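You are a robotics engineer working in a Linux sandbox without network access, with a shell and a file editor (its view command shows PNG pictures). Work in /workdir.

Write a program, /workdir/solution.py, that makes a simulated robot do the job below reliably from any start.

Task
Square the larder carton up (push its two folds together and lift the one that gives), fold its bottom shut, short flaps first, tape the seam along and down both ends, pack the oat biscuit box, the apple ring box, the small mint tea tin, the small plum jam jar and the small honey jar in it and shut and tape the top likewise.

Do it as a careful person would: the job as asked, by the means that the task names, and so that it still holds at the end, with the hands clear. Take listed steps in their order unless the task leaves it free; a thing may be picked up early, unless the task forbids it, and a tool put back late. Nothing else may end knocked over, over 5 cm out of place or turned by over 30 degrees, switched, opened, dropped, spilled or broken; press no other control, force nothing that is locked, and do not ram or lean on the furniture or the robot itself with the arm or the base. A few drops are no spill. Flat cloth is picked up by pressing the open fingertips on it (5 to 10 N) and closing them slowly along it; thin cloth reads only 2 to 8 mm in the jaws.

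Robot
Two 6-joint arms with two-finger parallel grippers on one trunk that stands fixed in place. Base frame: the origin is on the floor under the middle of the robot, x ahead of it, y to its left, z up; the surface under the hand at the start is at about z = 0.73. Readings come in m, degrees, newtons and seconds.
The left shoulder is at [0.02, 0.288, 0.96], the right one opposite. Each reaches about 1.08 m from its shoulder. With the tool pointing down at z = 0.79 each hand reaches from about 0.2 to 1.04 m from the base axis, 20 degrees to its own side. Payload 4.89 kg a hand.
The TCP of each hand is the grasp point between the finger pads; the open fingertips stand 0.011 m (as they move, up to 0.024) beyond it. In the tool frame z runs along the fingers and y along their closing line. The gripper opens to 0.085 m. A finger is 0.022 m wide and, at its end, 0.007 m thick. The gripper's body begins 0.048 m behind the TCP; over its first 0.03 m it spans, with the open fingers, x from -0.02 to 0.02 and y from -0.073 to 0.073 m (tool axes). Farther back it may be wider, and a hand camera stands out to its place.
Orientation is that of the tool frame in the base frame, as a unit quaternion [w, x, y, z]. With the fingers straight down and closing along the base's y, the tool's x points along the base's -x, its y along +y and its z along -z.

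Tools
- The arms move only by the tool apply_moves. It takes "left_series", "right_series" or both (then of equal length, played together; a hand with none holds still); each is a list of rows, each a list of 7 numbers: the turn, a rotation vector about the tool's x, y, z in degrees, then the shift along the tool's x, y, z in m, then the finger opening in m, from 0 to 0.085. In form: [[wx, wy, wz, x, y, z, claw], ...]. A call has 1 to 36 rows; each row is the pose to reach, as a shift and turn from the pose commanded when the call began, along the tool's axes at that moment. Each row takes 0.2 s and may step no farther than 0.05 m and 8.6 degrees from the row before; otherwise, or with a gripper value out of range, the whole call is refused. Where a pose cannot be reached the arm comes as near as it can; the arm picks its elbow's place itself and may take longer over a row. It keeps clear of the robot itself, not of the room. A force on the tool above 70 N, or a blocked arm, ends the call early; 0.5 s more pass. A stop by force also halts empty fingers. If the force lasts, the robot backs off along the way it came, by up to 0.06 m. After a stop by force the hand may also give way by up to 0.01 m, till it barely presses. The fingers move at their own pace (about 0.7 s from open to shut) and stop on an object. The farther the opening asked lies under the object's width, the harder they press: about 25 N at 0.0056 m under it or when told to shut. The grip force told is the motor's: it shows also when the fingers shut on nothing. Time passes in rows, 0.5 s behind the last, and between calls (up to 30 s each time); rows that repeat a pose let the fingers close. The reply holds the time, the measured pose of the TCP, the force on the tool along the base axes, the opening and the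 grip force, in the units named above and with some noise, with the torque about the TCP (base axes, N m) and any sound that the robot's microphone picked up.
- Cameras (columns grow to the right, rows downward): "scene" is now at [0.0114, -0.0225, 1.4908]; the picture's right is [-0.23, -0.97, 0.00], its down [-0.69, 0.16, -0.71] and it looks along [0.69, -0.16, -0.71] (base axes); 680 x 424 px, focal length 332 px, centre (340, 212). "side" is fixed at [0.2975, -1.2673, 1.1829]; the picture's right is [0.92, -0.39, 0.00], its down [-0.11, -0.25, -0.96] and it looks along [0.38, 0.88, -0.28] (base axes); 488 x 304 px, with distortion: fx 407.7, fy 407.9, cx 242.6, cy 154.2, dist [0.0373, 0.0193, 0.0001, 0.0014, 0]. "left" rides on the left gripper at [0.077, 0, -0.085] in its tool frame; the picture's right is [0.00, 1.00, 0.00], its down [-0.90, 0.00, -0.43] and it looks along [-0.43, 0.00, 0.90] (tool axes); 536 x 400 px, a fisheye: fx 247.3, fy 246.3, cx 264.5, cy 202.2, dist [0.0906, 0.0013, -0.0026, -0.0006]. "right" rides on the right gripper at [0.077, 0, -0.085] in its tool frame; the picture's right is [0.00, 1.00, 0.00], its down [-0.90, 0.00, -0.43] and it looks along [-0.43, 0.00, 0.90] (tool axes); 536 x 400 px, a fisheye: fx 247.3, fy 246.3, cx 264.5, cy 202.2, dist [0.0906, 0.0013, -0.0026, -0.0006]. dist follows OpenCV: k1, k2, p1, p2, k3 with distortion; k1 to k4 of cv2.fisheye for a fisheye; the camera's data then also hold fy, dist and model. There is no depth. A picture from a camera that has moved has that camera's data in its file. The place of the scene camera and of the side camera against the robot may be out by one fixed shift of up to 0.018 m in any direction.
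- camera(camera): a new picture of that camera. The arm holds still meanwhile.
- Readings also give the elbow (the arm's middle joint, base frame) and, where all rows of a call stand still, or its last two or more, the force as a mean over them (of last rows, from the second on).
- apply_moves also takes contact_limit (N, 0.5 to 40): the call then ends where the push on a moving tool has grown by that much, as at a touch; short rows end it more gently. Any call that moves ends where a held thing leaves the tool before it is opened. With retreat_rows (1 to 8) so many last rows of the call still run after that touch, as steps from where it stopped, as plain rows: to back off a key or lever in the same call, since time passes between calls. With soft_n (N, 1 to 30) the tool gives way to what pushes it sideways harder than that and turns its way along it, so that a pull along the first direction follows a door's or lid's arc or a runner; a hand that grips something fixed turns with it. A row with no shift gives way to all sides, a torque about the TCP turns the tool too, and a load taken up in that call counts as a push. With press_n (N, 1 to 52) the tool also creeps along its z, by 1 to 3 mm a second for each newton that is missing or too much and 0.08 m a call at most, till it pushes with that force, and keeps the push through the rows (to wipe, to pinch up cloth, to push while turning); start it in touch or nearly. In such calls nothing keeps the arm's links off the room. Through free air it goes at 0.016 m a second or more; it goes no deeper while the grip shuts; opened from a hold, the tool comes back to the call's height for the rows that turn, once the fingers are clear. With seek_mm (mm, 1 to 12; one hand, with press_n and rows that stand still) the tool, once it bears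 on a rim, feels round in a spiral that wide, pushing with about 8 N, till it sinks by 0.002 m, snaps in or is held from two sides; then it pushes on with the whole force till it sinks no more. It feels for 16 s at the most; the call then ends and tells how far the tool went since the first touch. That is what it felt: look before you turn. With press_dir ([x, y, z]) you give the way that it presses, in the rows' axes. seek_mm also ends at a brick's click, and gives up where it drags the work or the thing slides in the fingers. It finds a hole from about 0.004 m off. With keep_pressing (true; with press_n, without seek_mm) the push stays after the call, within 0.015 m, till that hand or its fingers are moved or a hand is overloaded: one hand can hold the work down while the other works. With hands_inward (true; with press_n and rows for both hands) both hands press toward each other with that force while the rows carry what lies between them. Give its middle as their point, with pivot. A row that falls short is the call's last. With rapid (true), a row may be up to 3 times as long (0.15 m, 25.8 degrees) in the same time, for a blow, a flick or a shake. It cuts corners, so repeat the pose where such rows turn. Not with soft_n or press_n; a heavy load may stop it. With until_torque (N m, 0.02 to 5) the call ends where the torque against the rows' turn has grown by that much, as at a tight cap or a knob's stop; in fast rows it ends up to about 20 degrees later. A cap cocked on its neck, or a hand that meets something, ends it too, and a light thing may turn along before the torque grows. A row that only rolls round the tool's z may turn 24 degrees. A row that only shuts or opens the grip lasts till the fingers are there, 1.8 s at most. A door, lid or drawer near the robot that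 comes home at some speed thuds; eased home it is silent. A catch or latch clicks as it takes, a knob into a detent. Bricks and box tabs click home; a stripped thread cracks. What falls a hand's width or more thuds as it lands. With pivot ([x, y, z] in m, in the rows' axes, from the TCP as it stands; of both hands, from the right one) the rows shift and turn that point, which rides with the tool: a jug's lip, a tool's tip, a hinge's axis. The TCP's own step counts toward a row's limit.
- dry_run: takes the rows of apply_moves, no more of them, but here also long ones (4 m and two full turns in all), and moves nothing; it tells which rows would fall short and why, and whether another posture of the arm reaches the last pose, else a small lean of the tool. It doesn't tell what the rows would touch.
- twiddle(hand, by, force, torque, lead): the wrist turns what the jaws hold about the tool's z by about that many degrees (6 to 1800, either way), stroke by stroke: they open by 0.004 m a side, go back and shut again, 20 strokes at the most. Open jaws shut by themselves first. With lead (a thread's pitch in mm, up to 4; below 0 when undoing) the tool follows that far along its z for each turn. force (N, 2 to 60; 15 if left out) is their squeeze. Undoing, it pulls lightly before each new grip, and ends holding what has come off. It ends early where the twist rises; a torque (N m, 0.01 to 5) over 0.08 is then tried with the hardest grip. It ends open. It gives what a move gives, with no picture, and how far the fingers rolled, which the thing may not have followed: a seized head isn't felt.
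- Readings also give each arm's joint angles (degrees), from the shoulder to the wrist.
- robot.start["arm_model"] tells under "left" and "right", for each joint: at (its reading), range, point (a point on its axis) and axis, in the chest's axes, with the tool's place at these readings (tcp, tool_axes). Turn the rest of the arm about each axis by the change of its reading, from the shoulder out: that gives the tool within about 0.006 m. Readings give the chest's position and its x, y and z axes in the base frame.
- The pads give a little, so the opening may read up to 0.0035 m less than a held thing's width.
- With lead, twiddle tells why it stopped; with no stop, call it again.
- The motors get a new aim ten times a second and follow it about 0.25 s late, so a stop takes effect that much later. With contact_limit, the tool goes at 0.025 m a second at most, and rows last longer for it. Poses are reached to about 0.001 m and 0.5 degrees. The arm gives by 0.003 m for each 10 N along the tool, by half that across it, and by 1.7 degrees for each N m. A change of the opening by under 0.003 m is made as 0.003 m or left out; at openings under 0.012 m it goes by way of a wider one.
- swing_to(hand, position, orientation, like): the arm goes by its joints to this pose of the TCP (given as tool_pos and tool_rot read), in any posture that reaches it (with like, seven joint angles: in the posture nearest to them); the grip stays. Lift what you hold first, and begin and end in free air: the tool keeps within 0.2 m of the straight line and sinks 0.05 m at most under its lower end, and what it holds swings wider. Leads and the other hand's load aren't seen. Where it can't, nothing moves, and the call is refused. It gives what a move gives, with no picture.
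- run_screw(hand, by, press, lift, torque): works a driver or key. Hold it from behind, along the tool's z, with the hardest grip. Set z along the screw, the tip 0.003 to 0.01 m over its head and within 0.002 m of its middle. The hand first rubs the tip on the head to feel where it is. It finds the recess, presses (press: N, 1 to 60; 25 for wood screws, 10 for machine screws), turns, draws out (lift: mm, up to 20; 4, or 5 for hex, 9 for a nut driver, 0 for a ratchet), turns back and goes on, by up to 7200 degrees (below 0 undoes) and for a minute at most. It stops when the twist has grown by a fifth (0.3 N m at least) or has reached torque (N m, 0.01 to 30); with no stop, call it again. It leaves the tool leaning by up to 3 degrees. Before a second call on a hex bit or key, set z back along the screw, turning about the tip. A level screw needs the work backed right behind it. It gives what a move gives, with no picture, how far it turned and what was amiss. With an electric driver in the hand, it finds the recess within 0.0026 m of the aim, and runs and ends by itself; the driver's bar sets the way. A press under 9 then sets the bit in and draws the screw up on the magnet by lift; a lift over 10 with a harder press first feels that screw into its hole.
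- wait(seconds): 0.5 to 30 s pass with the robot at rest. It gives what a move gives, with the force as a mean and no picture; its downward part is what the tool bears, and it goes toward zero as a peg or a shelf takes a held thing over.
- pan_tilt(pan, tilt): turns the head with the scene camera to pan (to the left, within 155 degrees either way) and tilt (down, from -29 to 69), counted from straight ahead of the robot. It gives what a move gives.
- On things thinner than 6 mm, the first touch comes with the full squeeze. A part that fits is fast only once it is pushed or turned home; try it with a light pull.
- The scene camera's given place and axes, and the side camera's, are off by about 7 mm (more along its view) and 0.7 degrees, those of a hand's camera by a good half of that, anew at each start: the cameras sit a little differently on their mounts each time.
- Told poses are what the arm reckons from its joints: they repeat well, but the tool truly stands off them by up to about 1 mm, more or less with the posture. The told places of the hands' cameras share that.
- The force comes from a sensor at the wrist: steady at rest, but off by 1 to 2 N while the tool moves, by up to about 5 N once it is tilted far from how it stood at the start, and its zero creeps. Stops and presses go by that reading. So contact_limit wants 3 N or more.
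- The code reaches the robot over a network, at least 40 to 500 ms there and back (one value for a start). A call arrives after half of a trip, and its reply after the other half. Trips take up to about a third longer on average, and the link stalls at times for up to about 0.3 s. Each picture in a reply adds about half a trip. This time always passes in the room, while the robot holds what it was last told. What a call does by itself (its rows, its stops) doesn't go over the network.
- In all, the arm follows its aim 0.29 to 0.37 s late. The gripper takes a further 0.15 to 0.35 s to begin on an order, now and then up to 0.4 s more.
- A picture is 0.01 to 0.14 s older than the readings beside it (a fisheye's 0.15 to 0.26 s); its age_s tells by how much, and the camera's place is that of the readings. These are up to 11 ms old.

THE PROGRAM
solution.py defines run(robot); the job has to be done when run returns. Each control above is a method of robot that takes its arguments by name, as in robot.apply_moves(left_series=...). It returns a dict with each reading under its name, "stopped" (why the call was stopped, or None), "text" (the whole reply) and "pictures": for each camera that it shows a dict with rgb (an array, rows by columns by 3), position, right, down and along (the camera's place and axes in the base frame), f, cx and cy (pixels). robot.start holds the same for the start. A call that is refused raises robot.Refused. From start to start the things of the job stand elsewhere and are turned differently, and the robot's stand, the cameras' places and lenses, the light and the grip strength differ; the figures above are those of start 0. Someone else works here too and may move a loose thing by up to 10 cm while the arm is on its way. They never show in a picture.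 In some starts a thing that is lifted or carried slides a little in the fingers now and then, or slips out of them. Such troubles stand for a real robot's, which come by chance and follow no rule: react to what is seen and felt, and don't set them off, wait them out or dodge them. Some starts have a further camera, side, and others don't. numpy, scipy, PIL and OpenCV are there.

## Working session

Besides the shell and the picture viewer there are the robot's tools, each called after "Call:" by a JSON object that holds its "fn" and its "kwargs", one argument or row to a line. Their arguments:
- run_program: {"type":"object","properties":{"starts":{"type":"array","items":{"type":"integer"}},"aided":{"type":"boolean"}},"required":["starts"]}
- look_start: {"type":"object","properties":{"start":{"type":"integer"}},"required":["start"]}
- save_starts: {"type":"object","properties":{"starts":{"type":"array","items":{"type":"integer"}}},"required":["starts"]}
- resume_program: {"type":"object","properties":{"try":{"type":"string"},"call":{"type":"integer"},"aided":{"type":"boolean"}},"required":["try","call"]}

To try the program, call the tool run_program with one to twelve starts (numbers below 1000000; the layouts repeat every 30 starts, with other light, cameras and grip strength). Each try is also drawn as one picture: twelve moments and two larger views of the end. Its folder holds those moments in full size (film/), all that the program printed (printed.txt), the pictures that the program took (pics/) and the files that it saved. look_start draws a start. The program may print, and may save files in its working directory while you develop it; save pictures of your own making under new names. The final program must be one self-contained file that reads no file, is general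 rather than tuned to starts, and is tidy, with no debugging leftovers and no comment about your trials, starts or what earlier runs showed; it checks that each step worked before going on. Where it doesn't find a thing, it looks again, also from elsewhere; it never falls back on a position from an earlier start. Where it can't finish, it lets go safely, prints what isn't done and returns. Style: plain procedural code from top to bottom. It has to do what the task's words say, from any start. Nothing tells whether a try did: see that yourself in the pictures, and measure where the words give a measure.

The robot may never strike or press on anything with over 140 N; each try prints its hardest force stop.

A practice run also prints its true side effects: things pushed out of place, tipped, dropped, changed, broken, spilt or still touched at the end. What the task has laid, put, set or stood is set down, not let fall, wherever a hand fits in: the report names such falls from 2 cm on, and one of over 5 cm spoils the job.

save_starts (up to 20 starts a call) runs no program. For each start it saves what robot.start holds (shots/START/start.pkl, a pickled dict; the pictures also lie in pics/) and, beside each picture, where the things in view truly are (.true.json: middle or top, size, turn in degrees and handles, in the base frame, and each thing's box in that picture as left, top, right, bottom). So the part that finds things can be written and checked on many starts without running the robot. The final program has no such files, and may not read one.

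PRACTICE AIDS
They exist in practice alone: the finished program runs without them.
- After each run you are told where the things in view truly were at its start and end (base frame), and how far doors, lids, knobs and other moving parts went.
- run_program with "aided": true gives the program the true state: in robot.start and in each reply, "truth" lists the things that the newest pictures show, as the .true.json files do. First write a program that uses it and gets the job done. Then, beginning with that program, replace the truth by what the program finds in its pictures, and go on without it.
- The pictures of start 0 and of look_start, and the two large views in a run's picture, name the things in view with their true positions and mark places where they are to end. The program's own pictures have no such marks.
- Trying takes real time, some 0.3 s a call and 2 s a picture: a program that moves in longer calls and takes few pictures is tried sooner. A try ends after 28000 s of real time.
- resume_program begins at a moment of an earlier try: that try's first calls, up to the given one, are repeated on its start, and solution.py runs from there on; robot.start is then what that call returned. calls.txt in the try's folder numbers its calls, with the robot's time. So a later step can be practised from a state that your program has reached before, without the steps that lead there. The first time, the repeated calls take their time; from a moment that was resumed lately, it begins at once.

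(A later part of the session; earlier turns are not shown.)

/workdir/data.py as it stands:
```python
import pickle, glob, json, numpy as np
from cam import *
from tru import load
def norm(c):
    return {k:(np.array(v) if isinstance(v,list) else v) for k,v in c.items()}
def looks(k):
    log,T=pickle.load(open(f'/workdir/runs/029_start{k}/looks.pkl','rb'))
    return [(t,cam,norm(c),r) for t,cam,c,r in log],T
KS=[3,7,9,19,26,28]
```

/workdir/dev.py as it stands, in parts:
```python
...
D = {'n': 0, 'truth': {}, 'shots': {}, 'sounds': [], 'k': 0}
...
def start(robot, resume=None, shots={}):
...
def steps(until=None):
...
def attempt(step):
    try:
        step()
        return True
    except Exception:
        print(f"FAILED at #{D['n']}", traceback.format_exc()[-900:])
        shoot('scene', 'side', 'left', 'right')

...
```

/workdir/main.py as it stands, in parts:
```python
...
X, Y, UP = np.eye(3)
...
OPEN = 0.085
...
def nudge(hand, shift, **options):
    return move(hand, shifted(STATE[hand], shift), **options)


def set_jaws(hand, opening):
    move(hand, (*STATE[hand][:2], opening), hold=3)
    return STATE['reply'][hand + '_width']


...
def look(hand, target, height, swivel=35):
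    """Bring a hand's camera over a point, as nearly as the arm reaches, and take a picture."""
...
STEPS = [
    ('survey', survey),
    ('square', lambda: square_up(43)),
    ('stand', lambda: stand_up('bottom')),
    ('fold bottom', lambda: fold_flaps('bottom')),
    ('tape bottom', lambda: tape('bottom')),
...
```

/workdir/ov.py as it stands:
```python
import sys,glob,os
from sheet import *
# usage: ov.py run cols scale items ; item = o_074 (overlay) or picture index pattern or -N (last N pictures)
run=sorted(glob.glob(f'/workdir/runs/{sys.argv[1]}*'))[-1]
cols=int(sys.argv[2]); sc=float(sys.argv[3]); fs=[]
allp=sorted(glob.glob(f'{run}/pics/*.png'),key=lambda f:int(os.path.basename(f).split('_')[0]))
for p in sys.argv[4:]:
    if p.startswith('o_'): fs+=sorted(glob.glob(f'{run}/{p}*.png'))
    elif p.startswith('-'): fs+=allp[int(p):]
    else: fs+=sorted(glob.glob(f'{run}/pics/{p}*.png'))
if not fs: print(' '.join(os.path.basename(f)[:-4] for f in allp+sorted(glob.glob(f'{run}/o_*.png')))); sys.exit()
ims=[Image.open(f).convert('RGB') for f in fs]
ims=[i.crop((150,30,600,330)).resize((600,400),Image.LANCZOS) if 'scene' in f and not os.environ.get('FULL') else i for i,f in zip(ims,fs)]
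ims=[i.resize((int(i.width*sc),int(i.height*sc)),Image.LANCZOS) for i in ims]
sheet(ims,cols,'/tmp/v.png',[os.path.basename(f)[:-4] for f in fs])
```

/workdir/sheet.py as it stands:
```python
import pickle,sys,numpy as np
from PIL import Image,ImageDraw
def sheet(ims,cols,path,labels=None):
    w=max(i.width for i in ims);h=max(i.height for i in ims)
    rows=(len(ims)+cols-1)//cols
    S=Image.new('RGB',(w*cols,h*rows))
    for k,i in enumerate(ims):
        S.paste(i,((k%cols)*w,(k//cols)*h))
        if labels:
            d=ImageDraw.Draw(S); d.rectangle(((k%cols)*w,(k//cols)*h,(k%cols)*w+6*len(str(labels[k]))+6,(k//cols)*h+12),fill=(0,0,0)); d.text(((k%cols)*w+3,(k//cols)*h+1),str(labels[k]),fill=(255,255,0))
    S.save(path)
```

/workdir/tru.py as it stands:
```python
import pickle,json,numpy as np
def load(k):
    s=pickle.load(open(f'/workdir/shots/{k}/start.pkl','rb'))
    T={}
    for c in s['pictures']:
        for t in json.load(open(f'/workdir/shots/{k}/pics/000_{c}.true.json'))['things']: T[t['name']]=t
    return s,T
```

View /tmp/v.png

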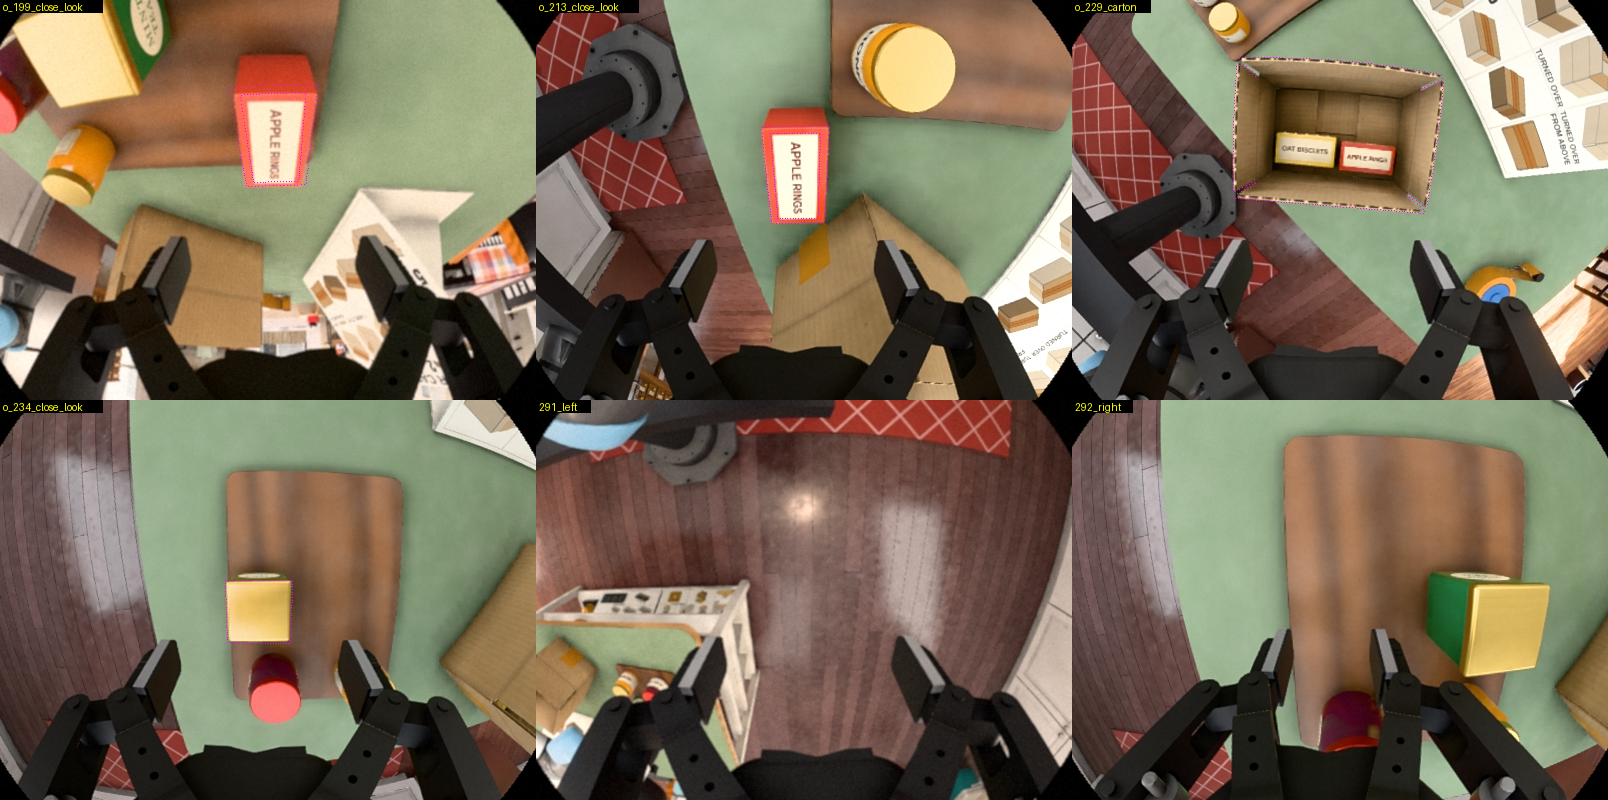

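```bash
cd /workdir
cat > solution.py <<'EOF'
import sys
sys.path.insert(0, '/workdir')
import dev
from main import *

def run(robot):
    dev.start(robot, ('050', 227), shots={'set': ['right'], 'short flaps': ['scene'], 'long flap shut': ['scene']})
    if not dev.attempt(STEPS[dev.D['k']][1]):
        set_jaws('right', OPEN); nudge('right', 0.1 * UP)
    else:
        dev.D['k'] += 1
    dev.steps()
EOF
cat fake.py
```

```text
"""Offline: play the whole job on nominal poses, report reach and clearance."""
import sys, re, pickle, types, traceback, numpy as np
from tru import load
from data import norm
src = open('main.py').read()
src = re.sub(r"raise Failed\((?!f?'the [^\n]*(cannot reach|out of reach))", "(", src).replace("eased = squeeze + ", "eased = squeeze + 0 * ")
M = types.ModuleType('M'); exec(compile(src, 'main.py', 'exec'), M.__dict__)
from numpy import array as A
S = M.STATE; UP = M.UP
C, L = pickle.load(open('coarse.pkl', 'rb')), pickle.load(open('leaf.pkl', 'rb'))
LIM = A([[-170, 170], [-95, 112], [8, 164], [-66, 273], [8, 170], [-175, 175]])
W = {}
def spheres(hand, aim):
    q = M.joints_for(hand, *aim[:2]); side = np.sign(M.BASE[hand][1]); z = aim[1][:, 2]
    out, across = M.rot(UP, -side * q[0]).T[:2]; ac = -side * across
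    el = M.BASE[hand] + 0.425 * (M.sin(q[1]) * out + M.cos(q[1]) * UP)
    w1 = el + 0.392 * (M.sin(q[1] + q[2]) * out + M.cos(q[1] + q[2]) * UP)
    w2 = w1 + 0.134 * ac; w3 = aim[0] - 0.242 * z; link = (w3 - w2) / 0.1
    seg = lambda a, b, n, r, nm: [(p, r, nm) for p in np.linspace(a, b, n)]
    P = seg(el, w1, 10, 0.04, 'fore') + seg(w1 - 0.015 * ac, w2, 5, 0.041, 'w1') + seg(w2 - 0.02 * link, w3, 4, 0.041, 'w2') + seg(w3 - 0.02 * z, aim[0] - 0.135 * z, 5, 0.04, 'w3')
    h = aim[2] / 2
    for nm, pts in (('tip', M.box([-.011, .011], [-h - .007, h + .007], [0.011 if h > .035 else 0.02])), ('joint', M.box([-.012, .012], [-h - .031, h + .031], [-.028])),
                    ('knuckle', M.box([-.018, .018], [-.068, 0, .068], [-.076])), ('cam', M.box([.068, .1], [-.018, .018], [-.085, -.115])), ('back', M.box([-.057], [-.018, .018], [-.085, -.12]))):
        P += [(p, 0, nm) for p in aim[0] + pts @ aim[1].T]
    return A([p for p, _, _ in P]), A([r for _, r, _ in P]), [n for _, _, n in P]
def boxdist(P, c, R, half):
    d = np.abs((P - c) @ R) - half
    return np.linalg.norm(np.maximum(d, 0), axis=1) + np.minimum(d.max(1), 0)
def flag(key, val):
    key = (W['step'],) + key
    if key not in W['out'] or val < W['out'][key][0]: W['out'][key] = (val, W['line'])
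def check(hands):
    sp = {}
    for h in ('left', 'right'):
        q = M.joints_for(h, *S[h][:2])
        if q is None: flag((h, 'FAR'), -1); return
        m = np.minimum(q - LIM[:, 0], LIM[:, 1] - q)
        if h in hands:
            if m.min() < 1: flag((h, f'LIMIT{m.argmin()}'), m.min() / 1000)
            if h in W['q'] and np.abs(q - W['q'][h]).max() > 40: flag((h, f'JUMP{np.abs(q - W["q"][h]).argmax()}'), -1)
        W['q'][h] = q
        sp[h] = spheres(h, S[h])
    for h in hands:
        P, r, nm = sp[h]; tips = A([n in ('tip',) for n in nm]); fingers = A([n in ('tip', 'joint') for n in nm])
        obs = {'table': np.where(M.distance_to(W['table']['top'], P) < r + 0.02, P[:, 2] - 0.73 + tips * 0.1 + 0.005, 1)}
        lp = L[W['k']]
        obs['leaf'] = boxdist(P, M.placed([0, 0.0725, 0.13], lp), M.rot(UP, lp[2]) @ M.rot(M.X, -29), A([0.212, 0.003, 0.15]))
        for n, (p, st, _) in W['goods'].items():
            half = A(M.GOODS[n][:3]) / 2
            obs[n.split()[0]] = boxdist(P, M.placed([0, 0, st + half[2]], p), M.rot(UP, p[2]), half) + (0.1 * fingers if W['step'].startswith('pack') else 0)
        if not (W['step'].startswith('tape') and h == 'right'):
            g = S['gun']; Rg = M.rot(UP, g[2]); Q = P - M.placed([0.036, 0.008, 0], g)
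            obs['gun'] = np.minimum.reduce([np.hypot(np.maximum(np.hypot(Q[:, 0], Q[:, 1]) - 0.054, 0), np.maximum(Q[:, 2] - 0.058, 0)), boxdist(P, M.placed([-0.09, -0.017, 0.029], g), Rg, A([0.063, 0.011, 0.02])), boxdist(P, M.placed([0.115, -0.04, 0.029], g), Rg, A([0.04, 0.022, 0.029]))])
        if W['step'].startswith(('tape', 'fold')) or W['step'].startswith('pack'):
            c = S['carton']; top = 0.18 if 'bottom' in W['step'] or 'pack' in W['step'] else 0.108
            d = boxdist(P, M.placed([0, 0, top / 2], c), M.rot(UP, c[2]), A([0.113, 0.078, top / 2])) + 0.1 * tips
            obs['carton'] = d + 0.1 * fingers * ('fold' in W['step'])
            if 'pack' in W['step']:
                obs['carton'] = np.minimum.reduce([boxdist(P, M.placed([sx * 0.1117, sy * 0.0767, 0.09], c), M.rot(UP, c[2]), A([0.0017 if sx else 0.11, 0.0017 if sy else 0.075, 0.0895])) for sx, sy in ((1, 0), (-1, 0), (0, 1), (0, -1))])
        o = 'left' if h == 'right' else 'right'
        obs['arm'] = (np.linalg.norm(P[:, None] - sp[o][0], axis=2) - sp[o][1]).min(1) - 0.01
        for n, d in obs.items():
            d = d - r
            if d.min() < W['tol']: flag((h, nm[d.argmin()], n), d.min())
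def play(way, step=0.04, turn=8.0, hold=0, touch=None, **kw):
    st = traceback.extract_stack(); W['line'] = next(f'{f.name}:{f.lineno}' for f in st[::-1][1:] if f.name not in ('move', 'nudge', 'travel', 'set_jaws', 'park')) + ('T' if any(f.name == 'travel' for f in st) else '')
    rows = M.rows_along(way, step, turn)
    W['time'] += 0.2 * (len(rows) + hold) + 0.8
    if touch and step <= 0.002: rows = rows[:max(1, len(rows) // 2)]
    for i, row in enumerate(rows):
        S.update(row)
        if step > 0.01 or i % 3 == 0 or i == len(rows) - 1: check(list(row))
    for h in way[0]: S['reply'][h + '_width'] = S[h][2]
    return bool(touch and step <= 0.002)
M.play = play
M.force = lambda h: np.zeros(3)
M.snap = lambda c: W['view']
M.read_aim = lambda h: S[h]
M.search = lambda view, body, guess, *a: (A(guess, float), 1.0)
M.polish = lambda f, start, steps: A(start, float)
M.gun_in_hand = lambda: (M.GUN_SLANT, M.GUN_GRIP)
M.calibrate0 = M.calibrate
def find_goods(view, names, near, span):
    if span < 0.1: W['goods'][names[0]] = (A(near), 0, 1)
    return {n: W['goods'][n] for n in names}
M.find_goods = find_goods
pick0 = M.pick
def pick(hand, name, goods, leans):
    W['goods'].pop(name, None); W['log'].append(f'{name[:3]}:{hand[0]}')
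    return pick0(hand, name, goods, leans)
M.pick = pick
def job(k, tol=0.005, only=None):
    s, T = load(k); W.update(k=k, out={}, q={}, step='survey', tol=tol, time=0, log=[])
    W['view'] = M.develop(norm(s['pictures']['scene'])); W['table'] = M.table_map(W['view'])
    W['goods'] = {n: (A([*t['centre'][:2], t['yaw']]), 0.01, 1) for n in M.GOODS for m, t in T.items() if m.endswith(n) and 'goal' not in m}
    S.clear(); S.update({'robot': None, 'reply': dict(s), 'laden': [], 'scene shift': np.zeros(3), 'mount': {c: np.zeros(6) for c in ('scene', 'left', 'right')}})
    for h in M.BASE:
        w, x, y, z = s[h + '_tool_rot']; S[h] = A(s[h + '_tool_pos']), M.Rotation.from_quat([x, y, z, w]).as_matrix(), 0.085
    S['gun'] = C[k][1]
    M.find_on_table = lambda name, *a: (M.park('left', 'right'), C[k][0] if 'carton' in name else C[k][1])[1]
    M.agreement = lambda *a: 1.0
    errs = []
    for name, step in M.STEPS:
        W['step'] = name
        try: step()
        except M.Failed as e:
            errs.append(f'{name}: {e} @' + ' '.join(f'{f.name}:{f.lineno}' for f in traceback.extract_tb(e.__traceback__)[2:-1]))
            if name.startswith('stand'): S['carton'] = S['work']
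    print(f"--- {k} work {S['work'].round(2)} t={W['time']:.0f}", ' '.join(x for x in W['log']) if len(W['log']) != 5 else '')
    for e in errs: print('    !!', e)
    for key, (v, line) in W['out'].items():
        if not (key[0].startswith('pack') and key[-1] == 'carton' and v > -0.001) and not errs and key[0] != 'tape top': print('      ', *key, f'{v * 1000:.0f}', line)
if __name__ == '__main__':
    for k in map(int, sys.argv[1:]) if sys.argv[1:] else range(30): job(k)
```

Call:
{"fn": "resume_program", "kwargs": {
  "try": "050_start0",
  "call": 227
}}

```text
start 0: the program ran to its end; ended at 1118 s after 138 calls; force stops 0; side effects: lp gun is still touched; lp carton front top is still touched; picture: runs/051_start0/film.png
truly, at the start (base frame, m): larder carton middle [0.722, -0.264, 0.732], turned -80.0 degrees; oat biscuit box middle [0.826, 0.016, 0.761], turned -95.0 degrees; larder carton inside top [0.678, -0.272, 0.808], turned -80.0 degrees; apple ring box middle [0.918, 0.03, 0.765], turned -95.0 degrees; small mint tea tin middle [0.835, 0.12, 0.774], turned -95.0 degrees; small plum jam jar middle [0.744, 0.114, 0.771], turned -95.0 degrees; small honey jar middle [0.736, 0.018, 0.771], turned -95.0 degrees; larder carton back bottom flap middle [0.661, -0.427, 0.741], turned to 0.0 degrees (shut 90.0, open 0.0); larder carton back wall middle [0.748, -0.411, 0.741], turned to 178.0 degrees (shut 90.0, open 0.0); larder carton right bottom flap middle [0.671, -0.461, 0.734], turned to -0.0 degrees (shut 90.0, open 0.0); larder carton front bottom flap middle [0.635, -0.279, 0.732], turned to 0.0 degrees (shut 90.0, open 0.0); larder carton left bottom flap middle [0.632, -0.244, 0.738], turned to 0.0 degrees (shut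 90.0, open 0.0); larder carton right wall middle [0.755, -0.446, 0.734], turned to 2.0 degrees (shut 90.0, open 0.0); larder carton left wall middle [0.716, -0.229, 0.738], turned to 2.0 degrees (shut 90.0, open 0.0); larder carton back top flap middle [0.836, -0.396, 0.741], turned to 0.0 degrees (shut 90.0, open 0.0); larder carton right top flap middle [0.838, -0.431, 0.734], turned to -0.0 degrees (shut 90.0, open 0.0)
truly, at the end (base frame, m): larder carton middle [0.798, -0.19, 0.782], turned -45.0 degrees; larder carton front top flap middle [0.771, -0.217, 0.833], turned to 90.3 degrees (shut 90.0, open 0.0); larder carton left top flap middle [0.692, -0.192, 0.829], turned to 90.0 degrees (shut 90.0, open 0.0); blue tape gun middle [0.734, -0.236, 0.993], turned -47.0 degrees; larder carton left wall middle [0.665, -0.165, 0.782], turned to 89.9 degrees (shut 90.0, open 0.0); larder carton back top flap middle [0.716, -0.271, 0.833], turned to 90.3 degrees (shut 90.0, open 0.0); larder carton left bottom flap middle [0.692, -0.192, 0.735], turned to 89.7 degrees (shut 90.0, open 0.0); larder carton front bottom flap middle [0.771, -0.217, 0.732], turned to 90.0 degrees (shut 90.0, open 0.0); larder carton right top flap middle [0.796, -0.297, 0.829], turned to 90.0 degrees (shut 90.0, open 0.0); larder carton back wall middle [0.689, -0.298, 0.782], turned to 90.1 degrees (shut 90.0, open 0.0); larder carton back bottom flap middle [0.716, -0.272, 0.732], turned to 90.0 degrees (shut 90.0, open 0.0); larder carton right wall middle [0.822, -0.324, 0.782], turned to 89.9 degrees (shut 90.0, open 0.0); larder goods board middle [0.83, 0.058, 0.735], turned -95.0 degrees; leaflet middle [1.081, -0.326, 0.863], turned -98.0 degrees
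truly, parts that move: larder carton back bottom flap turns from 90 (shut) to 0 (open) degrees: 0 at the start, 0 to 90.3 on the way, 90 at the end; larder carton back wall turns from 90 (shut) to 0 (open) degrees: 178 at the start, 90.1 to 178 on the way, 90.1 at the end; larder carton right bottom flap turns from 90 (shut) to 0 (open) degrees: -0 at the start, -0 to 90 on the way, 89.7 at the end; larder carton front bottom flap turns from 90 (shut) to 0 (open) degrees: 0 at the start, 0 to 90.3 on the way, 90 at the end; larder carton left bottom flap turns from 90 (shut) to 0 (open) degrees: 0 at the start, 0 to 90 on the way, 89.7 at the end; larder carton right wall turns from 90 (shut) to 0 (open) degrees: 2 at the start, 2 to 89.9 on the way, 89.9 at the end; larder carton left wall turns from 90 (shut) to 0 (open) degrees: 2 at the start, 2 to 89.9 on the way, 89.9 at the end; larder carton back top flap turns from 90 (shut) to 0 (open) degrees: 0 at the start, -7.5 to 90.3 on the way, 90.3 at the end
8 0.0007 5.2] 0.9882 
  #291 869s grip: 0.0515 23.9 
  #296 886s set: honey jar True [0.0017 0.0021 0.006] [-0.5 -0.6 -0.9] 
== fold top (call 300, 893s, cpu 6)
  #302 898s carton: [0.7417 -0.2452 -45.6 0.7522] 0.928 
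  #307 924s short flaps: [0.2 0.7 3.2] [-0.4 -0.9 3.1] 
  #314 946s carton: [0.7417 -0.2454 -45.8 0.811 63.0 68.0] 0.9392 
  #316 956s short flaps held: 3.1 [-0.4 -0.5 2.9] 
  #319 966s edge of a long flap: 8.3 [0.2 0.6 7.5] 
  #320 972s long flap half shut: 5.7 [3.0 0.7 4.9] 
  #322 980s long flap shut: 4.7 [-0.7 -1.0 3.9] 
  #326 988s edge of a long flap: 8.0 [-0.2 1.9 7.4] 
  #327 993s long flap half shut: 5.5 [-1.8 0.7 4.9] 
  #328 998s long flap shut: 4.2 [2.0 1.8 3.6] 
== tape top (call 331, 1008s, cpu 8)
  #333 1014s carton: [0.7429 -0.2439 -45.8 47.1 47.1] 0.9406 
  #337 1035s long flaps held: 15.4 [-0.2 0 15.2] 
  #339 1040s carton: [0.7434 -0.2448 -46.0] 0.8532 
  #341 1046s gun: [0.7621 -0.732 8.9] 0.7413 
  #344 1054s gun grip: 0.0221 [-2.0 -0.3 1.1] 
  #345 1054s in hand: 40.6 [-52.6 -19.9 5.7] 0.5921 
== gun in hand (call 347, 1065s, cpu 10)
  #349 1072s in hand: 42.0 [-51.2 -15.9 -4.7] 0.7688 
  #351 1077s seam: 0.005 0.623 tape 0.0065 0.4578 
  #354 1084s roll: (0.1134 -0.058 0 -20 4) [3.9 0.4231 -0.5] 0.0221 [0 -1.5 0]  heard: rip
  #355 1088s roll: (0.1134 -0.023 0 -20 6.5) [5.9 0.3891 -1.4] 0.0224 [-0.1886 -1.5 0]  heard: rip, rip
  #357 1102s roll: (0.085 0 90 28 8) [0.298 -0.8433 0.1] 0.0221 [-0.1886 -1.5 0] 
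  #358 1107s roll: (0.02 0 90 30 9) [1.4 -0.4709 9.6] 0.0221 [-0.1886 -1.5 -5.5]  heard: rip, rip
  #359 STOP stopped in row 4 (left hand): the held thing left the tool; the commanded pose is now the measured one
  #362 1117s carton held: 7.8 [-1.2 2.7 7.2] 
FAILED at #362 Traceback (most recent call last):
  File "/workdir/dev.py", line 95, in attempt
    step()
    ~~~~^^
  File "/workdir/main.py", line 1147, in <lambda>
    ('tape top', lambda: tape('top')),
                         ~~~~^^^^^^^
  File "/workdir/main.py", line 973, in tape
    tape_seam(pose, end)
    ~~~~~~~~~^^^^^^^^^^^
  File "/workdir/main.py", line 952, in tape_seam
    hold_beside_seam(pose, end)
    ~~~~~~~~~~~~~~~~^^^^^^^^^^^
  File "/workdir/main.py", line 888, in hold_beside_seam
    expect_push('left', unloaded, 12, 40, 'carton held')
    ~~~~~~~~~~~^^^^^^^^^^^^^^^^^^^^^^^^^^^^^^^^^^^^^^^^^
  File "/workdir/main.py", line 695, in expect_push
    raise Failed(f'{what}: the push is {push:.0f} N')
main.Failed: carton held: the push is 8 N
```

```bash
cd /workdir && grep -v truth runs/051_start0/printed.txt | cut -c1-170 | head -22; python3 ov.py 051 3 1 o_302 o_314 o_333
```

```text
  #229 702s carton: [0.7414 -0.2455 -45.8] 0.9264 
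  #231 706s goods: {plum :((0.7444 0.1142 2.8) 0.01 1.0), mint :((0.8348 0.1182 -6.0) 0.01 0.98), honey:((0.7353 0.0188 7.9) 0.01 0.91)} 
  #234 719s close look: mint tea tin [0.8331 0.1207 -6.0] [-0.0016 0.0025 -0.0156] 0.8992 
  #237 725s grip: 0.0432 0 
FAILED at #237 Traceback (most recent call last):
  File "/workdir/dev.py", line 95, in attempt
    step()
    ~~~~^^
  File "/workdir/main.py", line 1145, in <lambda>
    *[('pack ' + name, lambda i=i: pack(list(GOODS)[i:])) for i, name in enumerate(GOODS)],
                                   ~~~~^^^^^^^^^^^^^^^^^
  File "/workdir/main.py", line 1122, in pack
    put_in_carton(name, *pick('right', name, goods, packing_leans(name)))
                         ~~~~^^^^^^^^^^^^^^^^^^^^^^^^^^^^^^^^^^^^^^^^^^^
  File "/workdir/main.py", line 1056, in pick
    raise Failed(f'the {name} is not in the jaws')
main.Failed: the mint tea tin is not in the jaws

== pack mint tea tin (call 242, 730s, cpu 2)
  #245 740s carton: [0.7418 -0.2455 -45.8] 0.9132 
  #247 745s goods: {plum :((0.7445 0.114 1.4) 0.01 1.0), mint :((0.831 0.0244 -5.4) 0.01 0.98), honey:((0.7352 0.0187 8.6) 0.01 0.89)} 
  #249 750s close look: mint tea tin [0.8318 0.0235 -5.3] [0.0008 -0.0008 0.143] 0.9818 
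```

View /tmp/v.png

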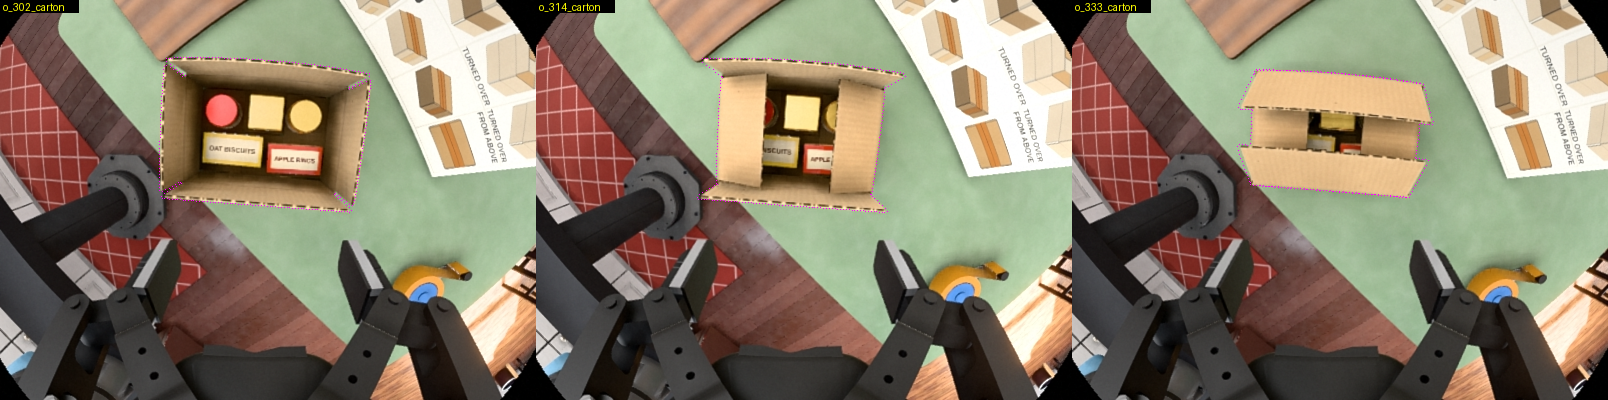

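```bash
cd /workdir && cat build.sh && wc -l src/*.py && cat src/a_base.py
```

```text
#!/bin/sh
cat /workdir/src/*.py > /workdir/main.py
  246 src/a_base.py
  202 src/b_sight.py
   95 src/c_find.py
  215 src/d_carton.py
  219 src/e_tape.py
  147 src/f_pack.py
   41 src/g_run.py
 1165 total
"""Square a flat carton up, shut and tape its bottom, pack five groceries, shut and tape its top.

Lengths are in metres and angles in degrees. A pose on the table is (x, y, yaw). The carton's
own x runs along its seam, away from the left arm. A hand's aim is (position, axes, opening).
"""
from functools import partial

import cv2
import numpy as np
from scipy.optimize import minimize
from scipy.spatial.transform import Rotation

A = np.array
X, Y, UP = np.eye(3)
TABLE = 0.73
CLEAR = 1.07
OPEN = 0.085
BASE = {'left': A([0.06, 0.42, 0.96]), 'right': A([0.06, -0.42, 0.96])}
JOINT_RANGE = A([[-165, 165], [-90, 107], [18, 159], [-61, 268], [15, 165], [-172, 172]])
CAMERA_IN_TOOL = A([0.077, 0, -0.085])

# The carton: inner half sizes, flaps, and the creases' distances from the middle of the walls.
HALF_X, HALF_Y, FLAP, CARD = 0.11, 0.075, 0.075, 0.0034
SHORT_CREASE, LONG_CREASE = 0.0465, 0.0505
MIDDLE = {'bottom': 0.8557, 'top': 0.784}
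FLOOR = TABLE + 2 * CARD
WORK_YAW = -45

# The tape gun as it lies: x from handle to nose, z up from its middle.
GUN_MIDDLE = 0.029
GUN_GRIP = A([-0.053, -0.017, -0.002])
GUN_NOSE = A([0.153, -0.051, -0.029])
ROLLER = A([0.142, -0.051, -0.001])
ROLLER_RADIUS = 0.012
GUN_SLANT = 42
TAB = 0.058

# The goods: length, width, height, whether round, and their places in the carton (x, side).
GOODS = {
    'oat biscuit box': (0.095, 0.05, 0.042, False, -0.049, -1),
    'apple ring box': (0.085, 0.045, 0.05, False, 0.054, -1),
    'mint tea tin': (0.051, 0.051, 0.068, False, 0.0, 1),
    'plum jam jar': (0.052, 0.052, 0.062, True, -0.064, 1),
    'honey jar': (0.052, 0.052, 0.062, True, 0.064, 1),
}

STATE = {}


class Failed(Exception):
    """A step did not work."""


# ---------------------------------------------------------------- geometry

def unit(v):
    return A(v, float) / np.linalg.norm(v)


def level(v):
    return unit([v[0], v[1], 0])


def cos(angle):
    return np.cos(np.radians(angle))


def sin(angle):
    return np.sin(np.radians(angle))


def rot(axis, angle):
    return Rotation.from_rotvec(unit(axis) * angle, degrees=True).as_matrix()


def turn_between(first, second):
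    return Rotation.from_matrix(first.T @ second).as_rotvec(degrees=True)


def frame(fingers, camera):
    """Tool axes with the fingers along one direction and the camera toward another."""
    z = unit(fingers)
    x = unit(camera - z * np.dot(camera, z))
    return np.column_stack([x, np.cross(z, x), z])


def placed(points, pose, height=TABLE):
    return A(points, float) @ rot(UP, pose[2]).T + [pose[0], pose[1], height]


def axes_of(pose):
    return rot(UP, pose[2]).T[:2]


def tip_at(point, axes, opening=0.0, across=(0, 0)):
    """The aim that brings the fingertips, or a point across their end, to this point."""
    beyond = np.sqrt(0.05715 ** 2 - (opening / 2 - 0.0062) ** 2) - 0.0333
    return point - axes @ [*across, beyond], axes, opening


def shifted(aim, shift):
    return aim[0] + shift, aim[1], aim[2]


def joints_for(hand, position, axes):
    """The six joint angles for a tool pose, or None where the arm cannot take it."""
    side = np.sign(BASE[hand][1])
    z = axes[:, 2]
    wrist = position - 0.242 * z - BASE[hand]
    heading = np.degrees(np.arctan2(wrist[1], wrist[0]) + side * np.arcsin(min(1, 0.134 / np.hypot(*wrist[:2]))))
    out, across = rot(UP, heading).T[:2]
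    link = np.cross(across, unit(np.dot(z, across) * across - z))
    x, y = np.dot(wrist - 0.1 * link, out), wrist[2] - 0.1 * link[2]
    bend = (x * x + y * y - 0.425 ** 2 - 0.392 ** 2) / (2 * 0.425 * 0.392)
    if abs(bend) > 1:
        return None
    elbow = np.arccos(bend)
    lift = np.arctan2(x, y) - np.arctan2(0.392 * np.sin(elbow), 0.425 + 0.392 * bend)
    pitch = (lift + elbow - np.arctan2(-link[2], np.dot(link, out)) + 1.33) % (2 * np.pi) - 1.33
    roll = np.arctan2(side * np.dot(np.cross(link, axes[:, 0]), z), -np.dot(link, axes[:, 0]))
    return np.append(-side * heading, np.degrees([lift, elbow, pitch, np.arccos(-side * np.dot(z, across)), roll]))


def pose_for(hand, joints):
    side = np.sign(BASE[hand][1])
    out, across = rot(UP, -side * joints[0]).T[:2]
    lift, forearm = joints[1], joints[1] + joints[2]
    link = cos(forearm - joints[3]) * out - sin(forearm - joints[3]) * UP
    z = -side * cos(joints[4]) * across - sin(joints[4]) * np.cross(link, across)
    arm = (0.425 * sin(lift) + 0.392 * sin(forearm)) * out + (0.425 * cos(lift) + 0.392 * cos(forearm)) * UP
    return BASE[hand] + arm - side * 0.134 * across + 0.1 * link + 0.242 * z, frame(z, rot(-side * z, joints[5]) @ -link)


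def reaches(hand, *aims):
    """Whether the arm can go through these aims without a jump of its wrist."""
    before = None
    for aim in aims:
        joints = joints_for(hand, *aim[:2])
        if joints is None or np.any(joints < JOINT_RANGE[:, 0]) or np.any(joints > JOINT_RANGE[:, 1]):
            return False
        if before is not None and abs(joints[5] - before[5]) > 180:
            return False
        before = joints
    return True


def first_in_reach(hand, choices, aims_for):
    for choice in choices:
        if reaches(hand, *aims_for(choice)):
            return choice
    raise Failed(f'the {hand} hand cannot reach')


# ---------------------------------------------------------------- motion

def read_aim(hand):
    reply = STATE['reply']
    w, x, y, z = reply[hand + '_tool_rot']
    return A(reply[hand + '_tool_pos'], float), Rotation.from_quat([x, y, z, w]).as_matrix(), STATE[hand][2]


def force(hand):
    return A(STATE['reply'][hand + '_contact_force'], float)


def rows_along(way, step, turn):
    rows = [{hand: STATE[hand] for hand in way[0]}]
    for goal in way:
        start = rows[-1]
        turns = {hand: turn_between(start[hand][1], goal[hand][1]) for hand in goal}
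        count = max(max(np.linalg.norm(goal[hand][0] - start[hand][0]) / step, np.linalg.norm(turns[hand]) / turn, 1) for hand in goal)
        for share in np.linspace(0, 1, int(np.ceil(count - 1e-6)) + 1)[1:]:
            rows.append({hand: (start[hand][0] + share * (goal[hand][0] - start[hand][0]),
                                start[hand][1] @ Rotation.from_rotvec(share * turns[hand], degrees=True).as_matrix(),
                                goal[hand][2]) for hand in goal})
    return rows[1:]


def play(way, step=0.04, turn=8.0, hold=0, touch=None):
    """Take one or both hands through a list of {hand: aim}. Tells whether a touch ended it."""
    rows = rows_along(way, step, turn)
    rows += rows[-1:] * hold
    while rows:
        part, rows = rows[:36], rows[36:]
        call = {'contact_limit': touch} if touch else {}
        for hand in part[0]:
            position, axes, _ = STATE[hand]
            call[hand + '_series'] = [[*turn_between(axes, row[hand][1]).tolist(), *(axes.T @ (row[hand][0] - position)).tolist(),
                                       float(row[hand][2])] for row in part]
        STATE['reply'] = STATE['robot'].apply_moves(**call)
        STATE.update(part[-1])
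        STATE['heard'] += STATE['reply']['text'].partition('heard')[2].partition('\n')[0]
        stop = STATE['reply']['stopped']
        for hand in part[0]:
            if f'{hand} hand out of reach' in STATE['reply']['text'] and np.linalg.norm(read_aim(hand)[0] - STATE[hand][0]) > 0.003:
                stop = stop or f'the {hand} hand cannot reach'
        if stop:
            STATE.update({hand: read_aim(hand) for hand in part[0]})
            if 'as much as was asked' in stop:
                return True
            if 'left the tool' not in stop or any(hand in stop for hand in STATE['laden']):
                raise Failed(stop)
            done = np.argmin([sum(np.linalg.norm(row[hand][0] - STATE[hand][0]) for hand in row) for row in part])
            rows = rows_along(part[done:] + rows, step, turn)
    return False


def move(hand, *aims, **options):
    return play([{hand: aim} for aim in aims], **options)


def nudge(hand, shift, **options):
    return move(hand, shifted(STATE[hand], shift), **options)


def set_jaws(hand, opening):
    move(hand, (*STATE[hand][:2], opening), hold=3)
    return STATE['reply'][hand + '_width']


def raised(hand, aim, height):
    """The aim brought up to a height, and toward the shoulder as far as the reach needs."""
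    lift = UP * max(0, height - aim[0][2])
    home = level(BASE[hand] - aim[0])
    return first_in_reach(hand, (shifted(aim, lift + pull * home) for pull in np.arange(0, 0.3, 0.01)), lambda a: [a])


def travel(hand, aim, height=CLEAR, hold=0):
    """Up, across by the joints, and down to the aim."""
    start, end = raised(hand, STATE[hand], height), raised(hand, aim, height)
    first, last = joints_for(hand, *start[:2]), joints_for(hand, *end[:2])
    way = [start]
    for share in np.linspace(0, 1, 120)[1:-1]:
        position, axes = pose_for(hand, first + share * (last - first))
        if np.linalg.norm(position - way[-1][0]) > 0.034 or np.linalg.norm(turn_between(way[-1][1], axes)) > 6.4:
            way.append((position, axes, aim[2]))
    move(hand, *way, end, aim, step=0.045, turn=8.4, hold=hold)


def park(*hands):
    for hand in hands:
        aim = BASE[hand] * [6, 1.2, 1.15], frame(-UP, -X), OPEN
        if np.linalg.norm(STATE[hand][0] - aim[0]) > 0.01:
            travel(hand, aim)
```

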